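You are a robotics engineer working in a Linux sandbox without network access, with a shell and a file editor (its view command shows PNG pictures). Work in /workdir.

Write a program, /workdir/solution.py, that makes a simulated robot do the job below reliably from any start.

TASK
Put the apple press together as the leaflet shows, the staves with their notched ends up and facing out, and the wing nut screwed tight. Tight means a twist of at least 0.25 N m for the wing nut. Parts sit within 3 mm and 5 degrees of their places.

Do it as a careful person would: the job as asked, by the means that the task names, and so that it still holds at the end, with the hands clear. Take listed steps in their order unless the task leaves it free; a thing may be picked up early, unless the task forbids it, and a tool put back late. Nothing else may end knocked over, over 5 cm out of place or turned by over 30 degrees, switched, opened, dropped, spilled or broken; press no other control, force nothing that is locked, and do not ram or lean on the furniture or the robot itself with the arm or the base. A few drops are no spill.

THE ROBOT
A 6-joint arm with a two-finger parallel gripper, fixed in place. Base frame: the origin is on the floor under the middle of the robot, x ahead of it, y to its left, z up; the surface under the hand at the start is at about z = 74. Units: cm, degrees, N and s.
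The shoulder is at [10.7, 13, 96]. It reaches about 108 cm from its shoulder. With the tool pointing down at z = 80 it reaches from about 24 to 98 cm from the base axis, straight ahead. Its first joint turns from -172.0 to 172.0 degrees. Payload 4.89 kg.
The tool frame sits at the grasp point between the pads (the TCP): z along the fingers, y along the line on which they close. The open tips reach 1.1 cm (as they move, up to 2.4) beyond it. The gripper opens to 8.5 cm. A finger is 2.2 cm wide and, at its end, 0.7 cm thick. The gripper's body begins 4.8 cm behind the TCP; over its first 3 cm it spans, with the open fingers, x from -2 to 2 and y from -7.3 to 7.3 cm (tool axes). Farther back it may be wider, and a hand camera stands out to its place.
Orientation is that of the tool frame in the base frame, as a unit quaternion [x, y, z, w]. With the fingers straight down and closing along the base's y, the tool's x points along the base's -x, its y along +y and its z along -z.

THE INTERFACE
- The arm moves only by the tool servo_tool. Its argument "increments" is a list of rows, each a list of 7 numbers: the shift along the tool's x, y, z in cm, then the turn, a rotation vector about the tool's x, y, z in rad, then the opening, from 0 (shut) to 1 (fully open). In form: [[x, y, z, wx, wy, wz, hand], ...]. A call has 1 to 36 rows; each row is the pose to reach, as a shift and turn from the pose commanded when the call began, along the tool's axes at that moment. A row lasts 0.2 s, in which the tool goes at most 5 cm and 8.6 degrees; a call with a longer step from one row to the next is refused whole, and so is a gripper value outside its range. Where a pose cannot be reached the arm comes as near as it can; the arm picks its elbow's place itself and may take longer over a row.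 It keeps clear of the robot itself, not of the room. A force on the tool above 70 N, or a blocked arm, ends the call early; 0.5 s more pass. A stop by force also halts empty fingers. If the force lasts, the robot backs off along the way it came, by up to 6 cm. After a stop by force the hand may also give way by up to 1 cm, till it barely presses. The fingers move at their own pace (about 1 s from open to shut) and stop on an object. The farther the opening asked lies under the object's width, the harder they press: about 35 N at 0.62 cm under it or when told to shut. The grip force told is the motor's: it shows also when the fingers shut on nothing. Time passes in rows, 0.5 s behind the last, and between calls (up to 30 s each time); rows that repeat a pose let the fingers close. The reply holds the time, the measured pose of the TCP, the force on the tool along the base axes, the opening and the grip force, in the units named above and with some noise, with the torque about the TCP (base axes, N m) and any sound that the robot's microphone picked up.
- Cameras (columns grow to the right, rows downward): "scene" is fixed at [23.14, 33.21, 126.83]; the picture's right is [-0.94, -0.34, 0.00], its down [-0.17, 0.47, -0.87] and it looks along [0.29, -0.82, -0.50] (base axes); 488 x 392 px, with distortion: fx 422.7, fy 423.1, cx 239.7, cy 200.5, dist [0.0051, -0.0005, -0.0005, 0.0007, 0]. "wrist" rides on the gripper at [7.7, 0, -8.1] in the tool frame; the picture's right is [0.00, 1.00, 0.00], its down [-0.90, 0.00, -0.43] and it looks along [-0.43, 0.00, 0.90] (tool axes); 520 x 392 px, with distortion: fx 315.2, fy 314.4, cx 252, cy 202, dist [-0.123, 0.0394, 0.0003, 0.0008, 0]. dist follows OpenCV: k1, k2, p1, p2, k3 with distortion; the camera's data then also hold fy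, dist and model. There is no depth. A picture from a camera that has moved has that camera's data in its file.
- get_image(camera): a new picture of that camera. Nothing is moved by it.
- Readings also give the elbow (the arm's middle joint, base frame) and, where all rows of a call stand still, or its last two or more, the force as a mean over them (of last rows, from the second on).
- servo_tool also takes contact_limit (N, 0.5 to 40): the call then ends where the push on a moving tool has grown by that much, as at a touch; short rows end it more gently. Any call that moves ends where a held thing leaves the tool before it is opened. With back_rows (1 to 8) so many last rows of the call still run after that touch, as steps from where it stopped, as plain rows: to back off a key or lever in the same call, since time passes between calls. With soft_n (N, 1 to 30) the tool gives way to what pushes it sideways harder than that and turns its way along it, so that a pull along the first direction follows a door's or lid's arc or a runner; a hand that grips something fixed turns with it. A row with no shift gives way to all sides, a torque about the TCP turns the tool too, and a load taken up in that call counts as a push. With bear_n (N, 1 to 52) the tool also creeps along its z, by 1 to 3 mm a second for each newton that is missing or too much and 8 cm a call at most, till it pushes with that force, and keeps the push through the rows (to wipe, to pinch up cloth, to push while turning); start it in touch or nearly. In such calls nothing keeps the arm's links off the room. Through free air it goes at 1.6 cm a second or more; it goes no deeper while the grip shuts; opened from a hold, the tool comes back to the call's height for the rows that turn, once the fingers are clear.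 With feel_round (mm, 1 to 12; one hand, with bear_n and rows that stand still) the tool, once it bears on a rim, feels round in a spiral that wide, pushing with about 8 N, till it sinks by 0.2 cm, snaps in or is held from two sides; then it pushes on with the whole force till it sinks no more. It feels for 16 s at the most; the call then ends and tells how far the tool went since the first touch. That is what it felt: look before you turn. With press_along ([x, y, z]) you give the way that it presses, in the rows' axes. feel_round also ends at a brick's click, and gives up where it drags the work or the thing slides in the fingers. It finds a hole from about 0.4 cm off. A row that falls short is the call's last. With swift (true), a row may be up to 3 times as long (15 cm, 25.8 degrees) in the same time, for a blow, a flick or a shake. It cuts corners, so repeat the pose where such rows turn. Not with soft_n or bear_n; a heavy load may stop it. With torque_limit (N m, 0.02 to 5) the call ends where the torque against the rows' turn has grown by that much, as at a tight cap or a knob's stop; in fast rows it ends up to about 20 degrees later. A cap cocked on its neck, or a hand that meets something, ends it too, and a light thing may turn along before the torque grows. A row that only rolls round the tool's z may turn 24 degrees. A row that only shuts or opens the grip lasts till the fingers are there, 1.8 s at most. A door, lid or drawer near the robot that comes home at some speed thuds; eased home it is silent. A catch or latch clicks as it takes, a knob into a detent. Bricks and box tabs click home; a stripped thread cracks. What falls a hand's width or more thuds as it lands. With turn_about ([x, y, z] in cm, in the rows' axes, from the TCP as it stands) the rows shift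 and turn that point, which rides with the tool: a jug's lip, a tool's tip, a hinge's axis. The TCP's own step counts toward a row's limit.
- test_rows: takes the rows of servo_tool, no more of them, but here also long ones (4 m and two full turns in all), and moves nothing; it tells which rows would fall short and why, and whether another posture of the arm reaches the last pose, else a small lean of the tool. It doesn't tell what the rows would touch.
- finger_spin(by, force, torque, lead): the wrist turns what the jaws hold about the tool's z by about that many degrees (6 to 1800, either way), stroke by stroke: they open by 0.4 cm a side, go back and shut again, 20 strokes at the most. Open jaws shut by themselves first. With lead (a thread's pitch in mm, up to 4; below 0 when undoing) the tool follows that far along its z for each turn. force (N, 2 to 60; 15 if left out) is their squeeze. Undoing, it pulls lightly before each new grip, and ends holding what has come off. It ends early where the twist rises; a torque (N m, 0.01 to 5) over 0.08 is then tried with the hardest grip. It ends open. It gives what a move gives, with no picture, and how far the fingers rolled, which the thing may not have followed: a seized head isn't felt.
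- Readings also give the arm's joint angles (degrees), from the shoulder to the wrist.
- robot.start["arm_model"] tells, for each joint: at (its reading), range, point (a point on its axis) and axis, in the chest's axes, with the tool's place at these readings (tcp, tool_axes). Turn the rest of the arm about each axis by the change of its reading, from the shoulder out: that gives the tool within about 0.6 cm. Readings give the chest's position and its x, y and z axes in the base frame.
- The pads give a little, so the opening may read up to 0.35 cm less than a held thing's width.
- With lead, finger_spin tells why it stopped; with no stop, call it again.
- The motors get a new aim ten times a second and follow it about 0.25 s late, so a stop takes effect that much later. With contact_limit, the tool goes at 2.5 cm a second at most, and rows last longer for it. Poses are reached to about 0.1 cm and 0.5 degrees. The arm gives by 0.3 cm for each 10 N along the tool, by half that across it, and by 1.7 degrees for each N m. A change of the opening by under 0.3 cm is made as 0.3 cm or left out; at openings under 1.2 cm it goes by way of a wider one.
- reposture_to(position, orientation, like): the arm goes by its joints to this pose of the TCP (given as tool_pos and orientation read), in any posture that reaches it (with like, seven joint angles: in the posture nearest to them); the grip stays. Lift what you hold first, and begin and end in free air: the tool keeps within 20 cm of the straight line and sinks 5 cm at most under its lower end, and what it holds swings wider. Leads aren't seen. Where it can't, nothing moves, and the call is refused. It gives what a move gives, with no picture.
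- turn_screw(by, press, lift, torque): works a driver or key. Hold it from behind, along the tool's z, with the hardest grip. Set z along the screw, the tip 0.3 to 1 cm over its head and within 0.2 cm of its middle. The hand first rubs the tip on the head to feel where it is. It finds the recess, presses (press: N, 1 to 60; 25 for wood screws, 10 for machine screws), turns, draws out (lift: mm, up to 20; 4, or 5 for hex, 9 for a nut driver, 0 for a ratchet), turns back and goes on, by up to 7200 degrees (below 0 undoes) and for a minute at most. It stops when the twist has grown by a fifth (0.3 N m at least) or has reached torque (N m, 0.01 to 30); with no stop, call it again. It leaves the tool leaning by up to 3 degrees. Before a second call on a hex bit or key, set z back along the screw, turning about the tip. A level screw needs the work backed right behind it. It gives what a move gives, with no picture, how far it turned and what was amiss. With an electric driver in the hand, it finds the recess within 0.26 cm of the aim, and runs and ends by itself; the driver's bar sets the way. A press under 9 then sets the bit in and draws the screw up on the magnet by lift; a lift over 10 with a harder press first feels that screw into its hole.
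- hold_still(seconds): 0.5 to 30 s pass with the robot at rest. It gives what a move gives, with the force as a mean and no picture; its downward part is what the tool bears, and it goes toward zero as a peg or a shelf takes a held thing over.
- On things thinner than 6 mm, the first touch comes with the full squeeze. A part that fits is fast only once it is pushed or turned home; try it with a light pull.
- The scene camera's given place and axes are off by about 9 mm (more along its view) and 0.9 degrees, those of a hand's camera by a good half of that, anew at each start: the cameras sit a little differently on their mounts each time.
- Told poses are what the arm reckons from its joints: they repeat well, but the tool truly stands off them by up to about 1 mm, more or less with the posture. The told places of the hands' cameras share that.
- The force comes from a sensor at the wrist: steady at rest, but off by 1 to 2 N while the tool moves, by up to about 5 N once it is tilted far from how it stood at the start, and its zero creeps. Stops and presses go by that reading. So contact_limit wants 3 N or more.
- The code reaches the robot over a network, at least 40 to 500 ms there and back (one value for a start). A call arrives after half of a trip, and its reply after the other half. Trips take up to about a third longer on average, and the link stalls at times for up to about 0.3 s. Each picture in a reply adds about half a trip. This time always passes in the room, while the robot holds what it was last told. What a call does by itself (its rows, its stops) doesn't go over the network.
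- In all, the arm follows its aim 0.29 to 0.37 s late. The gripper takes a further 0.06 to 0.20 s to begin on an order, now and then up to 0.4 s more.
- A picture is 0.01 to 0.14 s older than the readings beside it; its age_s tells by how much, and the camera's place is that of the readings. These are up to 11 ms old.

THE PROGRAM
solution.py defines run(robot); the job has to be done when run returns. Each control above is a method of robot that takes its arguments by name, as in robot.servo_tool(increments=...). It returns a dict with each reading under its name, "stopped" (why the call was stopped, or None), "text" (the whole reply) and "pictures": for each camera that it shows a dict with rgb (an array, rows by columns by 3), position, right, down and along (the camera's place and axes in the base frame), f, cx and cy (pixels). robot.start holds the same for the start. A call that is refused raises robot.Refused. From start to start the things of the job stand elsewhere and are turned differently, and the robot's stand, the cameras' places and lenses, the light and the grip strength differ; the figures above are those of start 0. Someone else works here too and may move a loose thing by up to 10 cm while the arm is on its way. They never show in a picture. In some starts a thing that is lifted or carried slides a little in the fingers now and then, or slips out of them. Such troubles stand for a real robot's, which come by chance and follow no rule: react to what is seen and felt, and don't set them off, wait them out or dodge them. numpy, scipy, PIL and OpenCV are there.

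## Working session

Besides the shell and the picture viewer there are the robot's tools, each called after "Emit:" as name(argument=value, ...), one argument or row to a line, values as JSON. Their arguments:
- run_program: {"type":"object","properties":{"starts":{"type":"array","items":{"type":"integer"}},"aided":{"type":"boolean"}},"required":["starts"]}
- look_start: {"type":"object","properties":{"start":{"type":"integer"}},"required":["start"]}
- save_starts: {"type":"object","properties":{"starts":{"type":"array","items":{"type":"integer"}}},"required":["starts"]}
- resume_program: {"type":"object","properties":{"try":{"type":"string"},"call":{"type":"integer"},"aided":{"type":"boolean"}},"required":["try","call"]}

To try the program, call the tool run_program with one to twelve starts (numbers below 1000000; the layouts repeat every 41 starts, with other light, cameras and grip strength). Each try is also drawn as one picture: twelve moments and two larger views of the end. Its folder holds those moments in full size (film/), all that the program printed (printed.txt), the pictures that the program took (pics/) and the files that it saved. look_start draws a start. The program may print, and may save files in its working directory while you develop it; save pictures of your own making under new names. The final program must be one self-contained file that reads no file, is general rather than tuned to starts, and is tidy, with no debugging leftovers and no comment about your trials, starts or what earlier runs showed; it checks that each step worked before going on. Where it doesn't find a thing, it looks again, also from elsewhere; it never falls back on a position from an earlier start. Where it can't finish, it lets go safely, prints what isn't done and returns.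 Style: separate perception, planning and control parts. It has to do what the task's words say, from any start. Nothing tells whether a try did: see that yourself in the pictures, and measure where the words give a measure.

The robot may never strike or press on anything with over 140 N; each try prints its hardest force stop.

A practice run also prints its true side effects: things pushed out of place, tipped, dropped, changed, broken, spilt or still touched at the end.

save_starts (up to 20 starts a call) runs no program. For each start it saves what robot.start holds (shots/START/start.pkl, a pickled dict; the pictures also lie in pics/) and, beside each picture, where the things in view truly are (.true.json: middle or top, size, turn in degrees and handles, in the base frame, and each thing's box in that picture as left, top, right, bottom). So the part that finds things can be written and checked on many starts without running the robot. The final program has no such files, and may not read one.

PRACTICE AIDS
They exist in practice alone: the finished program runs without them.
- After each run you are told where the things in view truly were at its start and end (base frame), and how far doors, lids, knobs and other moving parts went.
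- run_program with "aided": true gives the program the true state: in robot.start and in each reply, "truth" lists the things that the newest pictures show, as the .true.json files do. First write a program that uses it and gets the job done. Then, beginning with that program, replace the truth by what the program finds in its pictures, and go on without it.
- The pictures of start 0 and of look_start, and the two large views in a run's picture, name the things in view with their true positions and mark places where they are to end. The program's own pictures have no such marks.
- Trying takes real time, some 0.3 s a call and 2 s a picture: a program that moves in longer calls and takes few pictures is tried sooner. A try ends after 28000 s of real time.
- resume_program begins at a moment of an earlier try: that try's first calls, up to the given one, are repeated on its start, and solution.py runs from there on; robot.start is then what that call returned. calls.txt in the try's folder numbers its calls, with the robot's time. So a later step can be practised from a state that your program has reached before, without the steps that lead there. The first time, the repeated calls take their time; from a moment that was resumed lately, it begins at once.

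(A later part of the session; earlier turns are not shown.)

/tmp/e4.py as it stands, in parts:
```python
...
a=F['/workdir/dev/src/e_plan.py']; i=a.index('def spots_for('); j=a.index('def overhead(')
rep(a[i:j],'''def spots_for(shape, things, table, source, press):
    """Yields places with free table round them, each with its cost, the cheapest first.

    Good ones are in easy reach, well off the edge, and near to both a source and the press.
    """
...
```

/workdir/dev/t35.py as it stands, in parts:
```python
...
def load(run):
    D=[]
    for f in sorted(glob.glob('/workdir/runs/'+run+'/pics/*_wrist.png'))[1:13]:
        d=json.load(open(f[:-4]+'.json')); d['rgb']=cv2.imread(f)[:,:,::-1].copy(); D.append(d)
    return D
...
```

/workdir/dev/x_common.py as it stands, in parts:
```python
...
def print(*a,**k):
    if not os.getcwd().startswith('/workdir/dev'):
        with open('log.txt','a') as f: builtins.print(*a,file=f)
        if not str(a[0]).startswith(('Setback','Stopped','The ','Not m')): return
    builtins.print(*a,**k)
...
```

View /workdir/v/flip.png

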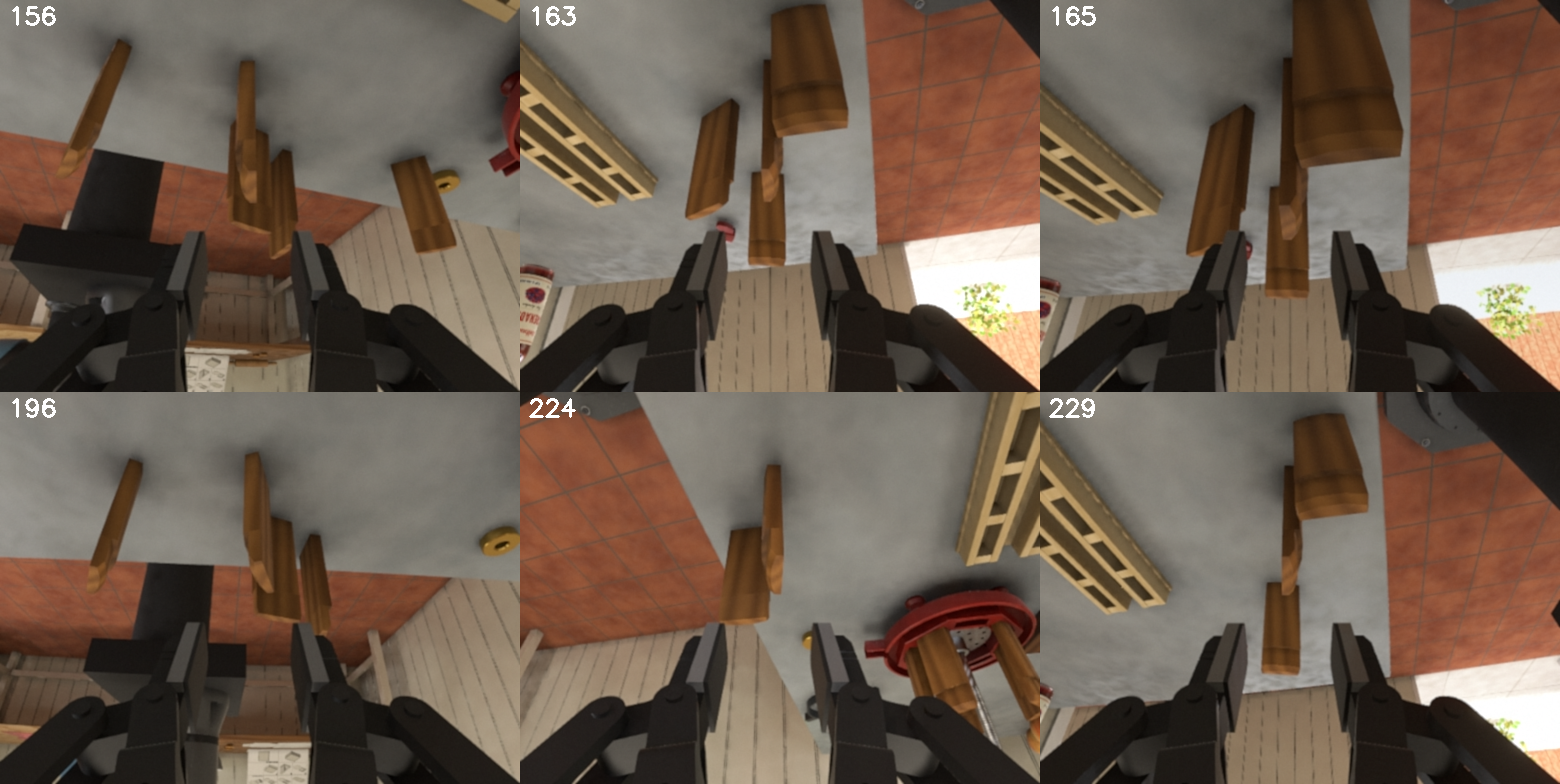

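Emit:
run_program(
  starts=[36905,41008,82011,205017,369020,492027,697030,943037],
  aided=false,
)

```text
start 36905: the program ran to its end; ended at 809 s after 488 calls; force stops 0; side effects: none; picture: runs/059_start36905/film.png
truly, at the start (base frame, cm): press base middle [45.6, -58.5, 84.0], turned -138.0 degrees; oak stave middle [81.0, -58.6, 79.5], turned 58.0 degrees; oak stave middle [82.2, -44.5, 79.5], turned 160.0 degrees; oak stave middle [80.3, -31.8, 79.5], turned -28.0 degrees; oak stave middle [59.2, -41.8, 79.5], turned 121.0 degrees; oak stave middle [59.6, -65.2, 79.5], turned 142.0 degrees; oak stave middle [63.9, -62.6, 79.5], turned 174.0 degrees; oak stave middle [76.5, -53.6, 79.5], turned 103.0 degrees; oak stave middle [43.6, -37.9, 79.5], turned 101.0 degrees; steel strainer middle [38.3, -80.6, 75.2], turned 113.0 degrees; iron hoop middle [24.3, -68.9, 74.9], turned -129.0 degrees; beech follower middle [28.7, -99.3, 78.6], turned 119.0 degrees; pressing block middle [82.4, -24.5, 75.2], turned 113.0 degrees; brass collar middle [37.3, -43.0, 74.6], turned 8.0 degrees; wing nut middle [64.2, -34.1, 75.2], turned -32.0 degrees
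truly, at the end (base frame, cm): press base middle [45.6, -58.5, 84.0], turned -138.0 degrees; oak stave middle [41.8, -63.4, 82.5], turned -48.0 degrees; oak stave middle [52.5, -59.7, 82.5], turned 87.0 degrees; oak stave middle [46.7, -53.3, 82.5], turned 177.0 degrees; oak stave middle [46.0, -65.4, 82.5], turned -3.0 degrees; oak stave middle [42.3, -54.8, 82.5], turned -138.0 degrees; oak stave middle [50.4, -63.9, 82.5], turned 42.0 degrees; oak stave middle [40.3, -59.0, 82.5], turned -93.0 degrees; oak stave middle [50.9, -55.3, 82.5], turned 132.0 degrees; iron hoop middle [46.4, -59.3, 86.5], turned -138.0 degrees; beech follower middle [46.4, -59.2, 84.0], turned 145.0 degrees; pressing block middle [46.4, -59.4, 89.8], turned -138.0 degrees; brass collar middle [46.4, -59.3, 91.6], turned 108.0 degrees; wing nut middle [46.4, -59.3, 93.9], turned 167.0 degrees
The press is put together; its wing nut is tight at 0.45 N m.

start 41008: the program ran to its end; ended at 825 s after 452 calls; force stops 0; side effects: none; picture: runs/059_start41008/film.png
truly, at the start (base frame, cm): press base middle [51.2, -44.1, 84.0], turned -90.0 degrees; oak stave middle [43.4, -11.1, 79.5], turned -109.0 degrees; oak stave middle [48.8, -16.7, 79.5], turned -21.0 degrees; oak stave middle [47.6, -0.3, 79.5], turned -61.0 degrees; oak stave middle [65.0, -1.0, 79.5], turned 13.0 degrees; oak stave middle [46.2, -26.6, 79.5], turned 82.0 degrees; oak stave middle [53.8, 3.2, 79.5], turned -78.0 degrees; oak stave middle [69.6, -30.5, 79.5], turned -70.0 degrees; oak stave middle [39.7, -3.5, 79.5], turned 132.0 degrees; steel strainer middle [59.1, -62.7, 75.2], turned 145.0 degrees; iron hoop middle [37.9, -69.6, 74.9], turned 92.0 degrees; beech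 follower middle [53.2, -76.5, 78.6], turned 98.0 degrees; pressing block middle [34.0, -39.7, 75.2], turned -159.0 degrees; brass collar middle [32.5, -17.7, 74.6], turned 126.0 degrees; wing nut middle [37.9, -30.1, 75.2], turned 87.0 degrees; stave holder middle [56.0, -18.0, 75.3], turned -90.0 degrees
truly, at the end (base frame, cm): press base middle [51.2, -44.1, 84.0], turned -90.0 degrees; oak stave middle [48.0, -48.3, 82.5], turned -45.0 degrees; oak stave middle [56.6, -48.4, 82.5], turned 45.0 degrees; oak stave middle [52.3, -38.0, 82.5], turned -180.0 degrees; oak stave middle [52.3, -50.1, 82.5], turned 0.0 degrees; oak stave middle [48.1, -39.7, 82.5], turned -135.0 degrees; oak stave middle [58.4, -44.1, 82.5], turned 90.0 degrees; oak stave middle [46.2, -44.0, 82.5], turned -90.0 degrees; oak stave middle [56.6, -39.8, 82.5], turned 135.0 degrees; steel strainer middle [52.3, -44.1, 78.2], turned -30.0 degrees; iron hoop middle [52.3, -44.1, 86.5], turned -91.0 degrees; beech follower middle [52.3, -44.0, 84.0], turned -179.0 degrees; pressing block middle [52.3, -44.1, 89.8], turned 90.0 degrees; brass collar middle [52.2, -44.0, 91.6], turned 166.0 degrees; wing nut middle [52.3, -44.1, 93.9], turned 174.0 degrees
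The press is put together; its wing nut is tight at 0.48 N m.

start 82011: the program ran to its end; ended at 923 s after 421 calls; force stops 0; side effects: none; picture: runs/059_start82011/film.png
truly, at the start (base frame, cm): press base middle [62.2, -41.2, 84.0], turned -83.0 degrees; oak stave middle [59.6, -2.7, 79.5], turned 18.0 degrees; oak stave middle [81.0, -31.6, 79.5], turned -101.0 degrees; oak stave middle [61.4, -27.0, 79.5], turned 71.0 degrees; oak stave middle [82.4, -19.3, 79.5], turned -47.0 degrees; oak stave middle [59.9, -13.3, 79.5], turned 27.0 degrees; oak stave middle [48.0, 1.4, 79.5], turned 77.0 degrees; oak stave middle [80.8, -49.7, 79.5], turned -47.0 degrees; oak stave middle [55.7, -26.6, 79.5], turned 12.0 degrees; steel strainer middle [71.5, -59.0, 75.2], turned -90.0 degrees; iron hoop middle [53.3, -69.2, 74.9], turned 149.0 degrees; beech follower middle [75.5, -72.8, 78.6], turned 138.0 degrees; pressing block middle [51.3, -20.3, 75.2], turned -4.0 degrees; brass collar middle [60.8, 2.9, 74.6], turned -132.0 degrees; wing nut middle [79.5, 2.6, 75.2], turned -47.0 degrees
truly, at the end (base frame, cm): press base middle [62.2, -41.2, 84.0], turned -83.0 degrees; oak stave middle [69.4, -40.3, 82.5], turned 97.0 degrees; oak stave middle [62.7, -35.0, 82.5], turned -174.0 degrees; oak stave middle [59.6, -45.8, 82.5], turned -38.0 degrees; oak stave middle [57.3, -41.7, 82.5], turned -84.0 degrees; oak stave middle [67.1, -36.3, 82.5], turned 142.0 degrees; oak stave middle [68.1, -44.8, 82.5], turned 52.0 degrees; oak stave middle [58.6, -37.3, 82.5], turned -129.0 degrees; oak stave middle [64.0, -47.1, 82.5], turned 6.0 degrees; iron hoop middle [63.3, -41.1, 86.5], turned -83.0 degrees; beech follower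 middle [63.3, -41.1, 84.0], turned 172.0 degrees; pressing block middle [63.3, -41.1, 89.8], turned 96.0 degrees; brass collar middle [63.4, -41.0, 91.6], turned 147.0 degrees; wing nut middle [63.3, -41.0, 93.9], turned -178.0 degrees
Setback: the hoop is not where it was
The press is put together; its wing nut is tight at 0.45 N m.

start 205017: the program ran to its end; ended at 923 s after 501 calls; force stops 0; side effects: none; picture: runs/059_start205017/film.png
truly, at the start (base frame, cm): press base middle [60.0, -28.6, 84.0], turned -97.0 degrees; oak stave middle [79.4, 2.6, 79.5], turned 64.0 degrees; oak stave middle [47.1, 4.2, 79.5], turned 27.0 degrees; oak stave middle [58.9, 13.1, 79.5], turned -148.0 degrees; oak stave middle [74.5, -6.8, 79.5], turned 69.0 degrees; oak stave middle [70.3, 14.5, 79.5], turned 20.0 degrees; oak stave middle [76.1, -19.1, 79.5], turned -19.0 degrees; oak stave middle [53.9, 3.0, 79.5], turned 30.0 degrees; oak stave middle [43.7, -19.3, 79.5], turned 164.0 degrees; steel strainer middle [67.0, -51.1, 75.2], turned -75.0 degrees; iron hoop middle [47.3, -54.4, 74.9], turned 27.0 degrees; beech follower middle [69.3, -68.8, 78.6], turned -158.0 degrees; pressing block middle [41.9, -27.0, 75.2], turned 171.0 degrees; brass collar middle [52.3, -7.3, 74.6], turned 117.0 degrees; wing nut middle [82.0, -5.2, 75.2], turned 179.0 degrees; stave holder middle [66.0, -3.0, 75.3], turned -90.0 degrees
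truly, at the end (base frame, cm): press base middle [60.0, -28.6, 84.0], turned -97.0 degrees; oak stave middle [57.4, -23.9, 82.5], turned -143.0 degrees; oak stave middle [55.1, -27.9, 82.5], turned -98.0 degrees; oak stave middle [61.9, -22.7, 82.5], turned 173.0 degrees; oak stave middle [67.1, -29.5, 82.5], turned 83.0 degrees; oak stave middle [56.3, -32.4, 82.5], turned -52.0 degrees; oak stave middle [60.3, -34.7, 82.5], turned -8.0 degrees; oak stave middle [65.9, -25.0, 82.5], turned 128.0 degrees; oak stave middle [64.8, -33.5, 82.5], turned 38.0 degrees; steel strainer middle [61.2, -28.7, 78.2], turned -67.0 degrees; iron hoop middle [61.1, -28.8, 86.5], turned 83.0 degrees; beech follower middle [61.1, -28.8, 84.0], turned -6.0 degrees; pressing block middle [61.2, -28.7, 89.8], turned 83.0 degrees; brass collar middle [61.2, -28.8, 91.6], turned -91.0 degrees; wing nut middle [61.1, -28.7, 93.9], turned -173.0 degrees
Setback: the strainer slipped out of the fingers
Setback: the wing nut slipped out of the fingers
The press is put together; its wing nut is tight at 0.47 N m.

start 369020: the program ran to its end; ended at 887 s after 426 calls; force stops 0; side effects: none; picture: runs/059_start369020/film.png
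truly, at the start (base frame, cm): press base middle [67.5, 10.2, 84.0], turned -49.0 degrees; oak stave middle [39.8, 16.2, 79.5], turned -56.0 degrees; oak stave middle [47.5, 26.7, 79.5], turned 26.0 degrees; oak stave middle [30.3, 27.7, 79.5], turned 66.0 degrees; oak stave middle [78.3, 27.5, 79.5], turned 152.0 degrees; oak stave middle [53.2, 18.8, 79.5], turned 81.0 degrees; oak stave middle [69.3, 31.1, 79.5], turned 50.0 degrees; oak stave middle [35.1, 24.5, 79.5], turned -118.0 degrees; oak stave middle [86.5, 16.7, 79.5], turned -99.0 degrees; steel strainer middle [90.0, 5.5, 75.2], turned 9.0 degrees; iron hoop middle [82.6, -19.0, 74.9], turned -42.0 degrees; beech follower middle [99.4, -6.3, 78.6], turned -40.0 degrees; pressing block middle [46.4, 11.3, 75.2], turned 57.0 degrees; brass collar middle [43.3, 22.8, 74.6], turned 145.0 degrees; wing nut middle [40.3, 31.4, 75.2], turned 117.0 degrees; stave holder middle [52.3, 33.9, 75.3], turned -45.0 degrees
truly, at the end (base frame, cm): press base middle [67.5, 10.2, 84.0], turned -49.0 degrees; oak stave middle [62.3, 11.4, 82.5], turned -94.0 degrees; oak stave middle [73.0, 14.9, 82.5], turned 131.0 degrees; oak stave middle [64.4, 15.5, 82.5], turned -139.0 degrees; oak stave middle [74.4, 10.4, 82.5], turned 86.0 degrees; oak stave middle [67.9, 4.8, 82.5], turned -4.0 degrees; oak stave middle [63.7, 7.0, 82.5], turned -50.0 degrees; oak stave middle [72.3, 6.3, 82.5], turned 41.0 degrees; steel strainer middle [68.4, 11.0, 78.2], turned -4.0 degrees; iron hoop middle [68.4, 10.9, 86.5], turned 130.0 degrees; beech follower middle [68.4, 11.0, 84.0], turned 27.0 degrees; pressing block middle [68.3, 11.0, 89.8], turned -49.0 degrees; brass collar middle [68.4, 10.9, 91.6], turned 98.0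 degrees; wing nut middle [68.4, 10.9, 93.9], turned -138.0 degrees
The press is put together; its wing nut is tight at 0.49 N m.

start 492027: the program ran to its end; ended at 1103 s after 560 calls; force stops 0; side effects: none; picture: runs/059_start492027/film.png
truly, at the start (base frame, cm): press base middle [63.2, -13.8, 84.0], turned -87.0 degrees; oak stave middle [87.5, 5.4, 79.5], turned -36.0 degrees; oak stave middle [62.3, 14.4, 79.5], turned -2.0 degrees; oak stave middle [85.6, 22.2, 79.5], turned -2.0 degrees; oak stave middle [90.1, 29.4, 79.5], turned 169.0 degrees; oak stave middle [69.9, 26.5, 79.5], turned 3.0 degrees; oak stave middle [93.3, 10.9, 79.5], turned 21.0 degrees; oak stave middle [64.3, 21.2, 79.5], turned 98.0 degrees; oak stave middle [79.5, -6.7, 79.5], turned -63.0 degrees; steel strainer middle [84.4, -29.6, 75.2], turned -92.0 degrees; iron hoop middle [58.7, -50.2, 74.9], turned -114.0 degrees; beech follower middle [85.3, -47.9, 78.6], turned -21.0 degrees; pressing block middle [56.3, 7.5, 75.2], turned -154.0 degrees; brass collar middle [59.4, 28.1, 74.6], turned -179.0 degrees; wing nut middle [67.0, 3.0, 75.2], turned 85.0 degrees
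truly, at the end (base frame, cm): press base middle [63.2, -13.8, 84.0], turned -87.0 degrees; oak stave middle [58.2, -14.1, 82.5], turned -87.0 degrees; oak stave middle [59.8, -9.7, 82.5], turned -132.0 degrees; oak stave middle [70.4, -13.4, 82.5], turned 93.0 degrees; oak stave middle [64.7, -19.8, 82.5], turned 4.0 degrees; oak stave middle [60.3, -18.3, 82.5], turned -41.0 degrees; oak stave middle [68.4, -9.2, 82.5], turned 139.0 degrees; oak stave middle [63.9, -7.6, 82.5], turned -176.0 degrees; oak stave middle [68.9, -17.7, 82.5], turned 48.0 degrees; steel strainer middle [64.4, -13.7, 78.2], turned -117.0 degrees; iron hoop middle [64.3, -13.6, 86.5], turned 94.0 degrees; beech follower middle [64.4, -13.7, 84.0], turned 47.0 degrees; pressing block middle [64.2, -13.8, 89.8], turned 112.0 degrees; brass collar middle [64.3, -13.7, 91.6], turned -12.0 degrees; wing nut middle [64.3, -13.7, 93.9], turned -155.0 degrees
Setback: the wing nut slipped out of the fingers
Setback: the wing nut slipped out of the fingers
The stave is not seen in its place.
The block is not seen in its place.

start 697030: the program ran to its end; ended at 1049 s after 576 calls; force stops 0; side effects: none; picture: runs/059_start697030/film.png
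truly, at the start (base frame, cm): press base middle [68.1, -8.7, 84.0], turned 44.0 degrees; oak stave middle [47.5, 39.7, 79.5], turned -162.0 degrees; oak stave middle [61.5, 49.4, 79.5], turned 24.0 degrees; oak stave middle [39.5, 35.6, 79.5], turned 170.0 degrees; oak stave middle [74.0, 21.7, 79.5], turned 65.0 degrees; oak stave middle [60.7, 42.1, 79.5], turned -68.0 degrees; oak stave middle [52.2, 36.9, 79.5], turned 49.0 degrees; oak stave middle [48.8, 8.4, 79.5], turned -105.0 degrees; oak stave middle [42.8, 26.6, 79.5], turned -24.0 degrees; steel strainer middle [86.1, 4.9, 75.2], turned -34.0 degrees; iron hoop middle [91.1, -28.8, 74.9], turned -52.0 degrees; beech follower middle [96.9, -9.4, 78.6], turned 96.0 degrees; pressing block middle [44.5, 19.1, 75.2], turned 39.0 degrees; brass collar middle [57.5, 9.3, 74.6], turned -70.0 degrees; wing nut middle [53.2, -0.2, 75.2], turned -40.0 degrees; stave holder middle [59.2, 27.8, 75.3], turned -44.0 degrees
truly, at the end (base frame, cm): press base middle [68.1, -8.7, 84.0], turned 44.0 degrees; oak stave middle [73.4, -7.9, 82.5], turned 90.0 degrees; oak stave middle [71.6, -3.6, 82.5], turned 134.0 degrees; oak stave middle [63.0, -3.5, 82.5], turned -136.0 degrees; oak stave middle [67.2, -14.0, 82.5], turned -1.0 degrees; oak stave middle [67.4, -1.8, 82.5], turned -180.0 degrees; oak stave middle [63.0, -12.1, 82.5], turned -46.0 degrees; oak stave middle [71.5, -12.2, 82.5], turned 44.0 degrees; oak stave middle [61.2, -7.8, 82.5], turned -90.0 degrees; iron hoop middle [67.3, -7.8, 86.5], turned -136.0 degrees; beech follower middle [67.2, -7.9, 84.0], turned 105.0 degrees; pressing block middle [67.3, -7.8, 89.8], turned 45.0 degrees; brass collar middle [67.3, -7.9, 91.6], turned -144.0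 degrees; wing nut middle [67.3, -7.9, 93.9], turned -149.0 degrees
Setback: the stave slipped out of the fingers
Setback: the stave slipped out of the fingers
Setback: the stave slipped out of the fingers
Setback: the follower is not where it was
Setback: the follower slipped out of the fingers
The press is put together; its wing nut is tight at 0.47 N m.

start 943037: the program ran to its end; ended at 821 s after 447 calls; force stops 0; side effects: none; picture: runs/059_start943037/film.png
truly, at the start (base frame, cm): press base middle [46.5, 50.4, 84.0], turned -135.0 degrees; oak stave middle [15.0, 86.3, 79.5], turned -56.0 degrees; oak stave middle [19.5, 62.5, 79.5], turned 151.0 degrees; oak stave middle [58.2, 59.3, 79.5], turned -66.0 degrees; oak stave middle [26.4, 96.8, 79.5], turned -127.0 degrees; oak stave middle [43.0, 75.8, 79.5], turned 116.0 degrees; oak stave middle [37.5, 83.4, 79.5], turned -165.0 degrees; oak stave middle [33.7, 93.2, 79.5], turned 139.0 degrees; oak stave middle [39.2, 63.1, 79.5], turned -95.0 degrees; steel strainer middle [76.7, 51.1, 75.2], turned -138.0 degrees; iron hoop middle [61.4, 27.1, 74.9], turned 128.0 degrees; beech follower middle [78.6, 34.3, 78.6], turned 148.0 degrees; pressing block middle [24.9, 52.1, 75.2], turned -162.0 degrees; brass collar middle [34.5, 41.9, 74.6], turned 39.0 degrees; wing nut middle [13.7, 66.9, 75.2], turned 84.0 degrees; stave holder middle [31.1, 76.4, 75.3], turned -45.0 degrees
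truly, at the end (base frame, cm): press base middle [46.5, 50.4, 84.0], turned -135.0 degrees; oak stave middle [51.6, 53.9, 82.5], turned 135.0 degrees; oak stave middle [41.2, 49.6, 82.5], turned -90.0 degrees; oak stave middle [43.0, 53.9, 82.5], turned -135.0 degrees; oak stave middle [47.3, 55.6, 82.5], turned -180.0 degrees; oak stave middle [53.4, 49.6, 82.5], turned 90.0 degrees; oak stave middle [47.3, 43.5, 82.5], turned 0.0 degrees; oak stave middle [51.6, 45.3, 82.5], turned 45.0 degrees; oak stave middle [43.0, 45.3, 82.5], turned -45.0 degrees; iron hoop middle [47.3, 49.6, 86.5], turned 46.0 degrees; beech follower middle [47.4, 49.5, 84.0], turned -86.0 degrees; pressing block middle [47.3, 49.6, 89.8], turned -135.0 degrees; brass collar middle [47.3, 49.6, 91.6], turned -65.0 degrees; wing nut middle [47.3, 49.6, 93.9], turned -89.0 degrees
Setback: the strainer is not where it was
Setback: the stave stands otherwise than was thought
Setback: the stave stands otherwise than was thought
The press is put together; its wing nut is tight at 0.46 N m.
```

```bash
cd /workdir; python3 - <<'EOF'
import glob,json,numpy as np,cv2
out=[]
for f in sorted(glob.glob('runs/059_start492027/pics/*_wrist.json'))[-42:]:
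    d=json.load(open(f)); p,a=np.array(d['position']),np.array(d['along']); q=p+a*(83-p[2])/a[2]
    out.append('%s(%.0f,%.0f z%.0f)'%(f.split('/')[-1][:3],q[0],q[1],p[2]))
print(' '.join(out))
F=sorted(glob.glob('runs/059_start369020/pics/*_wrist.png'))[-2:]
ims=[cv2.resize(cv2.imread(f)[60:330,120:390],None,fx=2,fy=2,interpolation=cv2.INTER_CUBIC) for f in F]
cv2.imwrite('v/end7.png',np.hstack(ims))
EOF
```

```text
374(59,33 z88) 383(66,-11 z106) 390(67,-9 z110) 393(70,3 z94) 396(68,3 z91) 404(80,-4 z114) 408(79,-10 z114) 411(82,-9 z118) 416(75,-7 z107) 419(75,-3 z102) 423(75,-9 z102) 426(77,-8 z104) 430(70,-6 z97) 435(78,-5 z94) 437(80,-3 z89) 443(80,-15 z87) 450(84,-15 z114) 455(83,-21 z114) 458(86,-19 z117) 462(79,-17 z107) 465(84,-15 z102) 469(83,-20 z102) 472(86,-19 z104) 476(79,-17 z97) 480(79,-36 z83) 482(76,-43 z79) 489(85,-17 z90) 499(87,-16 z94) 501(88,-14 z89) 509(84,-15 z114) 513(83,-21 z114) 516(86,-19 z118) 520(79,-17 z107) 523(86,-16 z102) 527(85,-22 z102) 530(88,-21 z104) 535(81,-18 z97) 539(88,-18 z94) 541(90,-16 z89) 549(62,-11 z106) 609(64,-11 z117) 613(62,-16 z117)
```

View /workdir/v/end7.png

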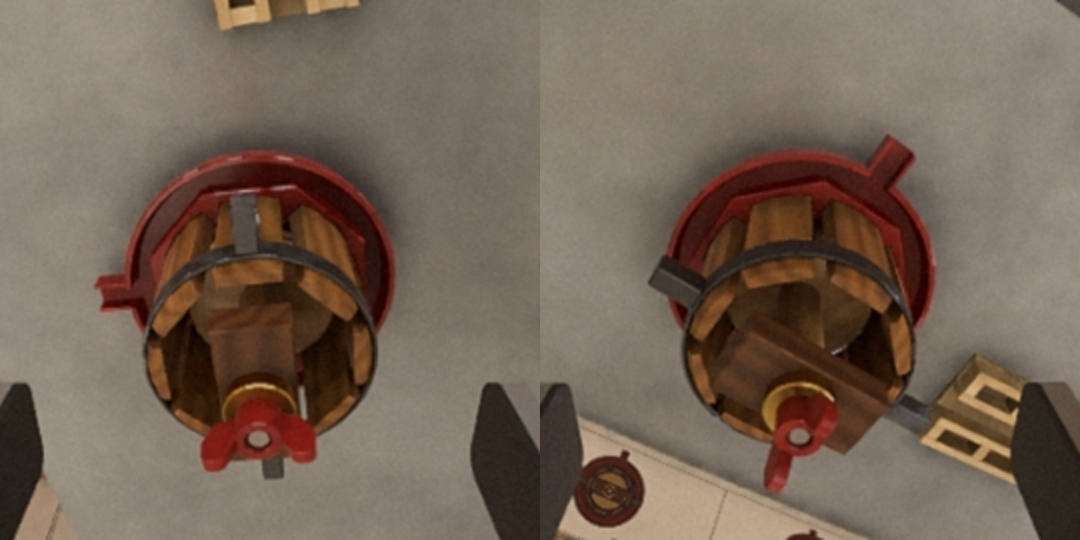

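```bash
cd /workdir; python3 - <<'EOF'
import glob,json,numpy as np,cv2
def crop(run,n,P,half=95,k=2):
    d=json.load(open('runs/%s/pics/%03d_wrist.json'%(run,n))); im=cv2.imread('runs/%s/pics/%03d_wrist.png'%(run,n))
    v=np.array(P)-d['position']; z=v@d['along']; u=int(d['cx']+d['f']*(v@d['right'])/z); w=int(d['cy']+d['f']*(v@d['down'])/z)
    half=int(d['f']*10.5/np.linalg.norm(v)); im=cv2.copyMakeBorder(im,400,400,400,400,0)
    c=cv2.resize(im[w+400-half:w+400+half,u+400-half:u+400+half],(300,300),interpolation=cv2.INTER_CUBIC); cv2.putText(c,str(n),(5,20),0,.7,(255,255,255),2); return c
N=[int(f.split('/')[-1][:3]) for f in sorted(glob.glob('runs/059_start492027/pics/*_wrist.png'))]
print(N[-48:-36])
A=[crop('059_start492027',n,(64.3,-13.7,88)) for n in (N[-45],N[-44],383,390,404,408,450,549,609)]
M=[int(f.split('/')[-1][:3]) for f in sorted(glob.glob('runs/059_start369020/pics/*_wrist.png'))]
A.append(crop('059_start369020',M[-21],(68.4,10.9,84)))
cv2.imwrite('v/blk.png',np.vstack([np.hstack(A[:5]),np.hstack(A[5:])]))
EOF
```

```text
[349, 352, 354, 362, 369, 372, 374, 383, 390, 393, 396, 404]Traceback (most recent call last):
  File "<stdin>", line 11, in <module>
  File "<stdin>", line 6, in crop
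cv2.error: OpenCV(4.12.0) /io/opencv/modules/imgproc/src/resize.cpp:4208: error: (-215:Assertion failed) !ssize.empty() in function 'resize'
```

View /workdir/v/blk.png

```text
The path /workdir/v/blk.png does not exist. Please provide a valid path.
```

```bash
cd /workdir; cmp solution.py dev/final_2.py && echo same; ls runs/059_start492027; cat runs/059_start492027/printed.txt; ls runs/059_start492027/pics | tail -80 | tr '\n' ' '
```

```text
same
calls.txt
film
film.png
pics
printed.txt
solution.py
Setback: the wing nut slipped out of the fingers
Setback: the wing nut slipped out of the fingers
The stave is not seen in its place.
The block is not seen in its place.
390_wrist.json 390_wrist.png 393_wrist.json 393_wrist.png 396_wrist.json 396_wrist.png 404_wrist.json 404_wrist.png 408_wrist.json 408_wrist.png 411_wrist.json 411_wrist.png 416_wrist.json 416_wrist.png 419_wrist.json 419_wrist.png 423_wrist.json 423_wrist.png 426_wrist.json 426_wrist.png 430_wrist.json 430_wrist.png 435_wrist.json 435_wrist.png 437_wrist.json 437_wrist.png 443_wrist.json 443_wrist.png 450_wrist.json 450_wrist.png 455_wrist.json 455_wrist.png 458_wrist.json 458_wrist.png 462_wrist.json 462_wrist.png 465_wrist.json 465_wrist.png 469_wrist.json 469_wrist.png 472_wrist.json 472_wrist.png 476_wrist.json 476_wrist.png 480_wrist.json 480_wrist.png 482_wrist.json 482_wrist.png 489_wrist.json 489_wrist.png 499_wrist.json 499_wrist.png 501_wrist.json 501_wrist.png 509_wrist.json 509_wrist.png 513_wrist.json 513_wrist.png 516_wrist.json 516_wrist.png 520_wrist.json 520_wrist.png 523_wrist.json 523_wrist.png 527_wrist.json 527_wrist.png 530_wrist.json 530_wrist.png 535_wrist.json 535_wrist.png 539_wrist.json 539_wrist.png 541_wrist.json 541_wrist.png 549_wrist.json 549_wrist.png 609_wrist.json 609_wrist.png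 613_wrist.json 613_wrist.png 
```

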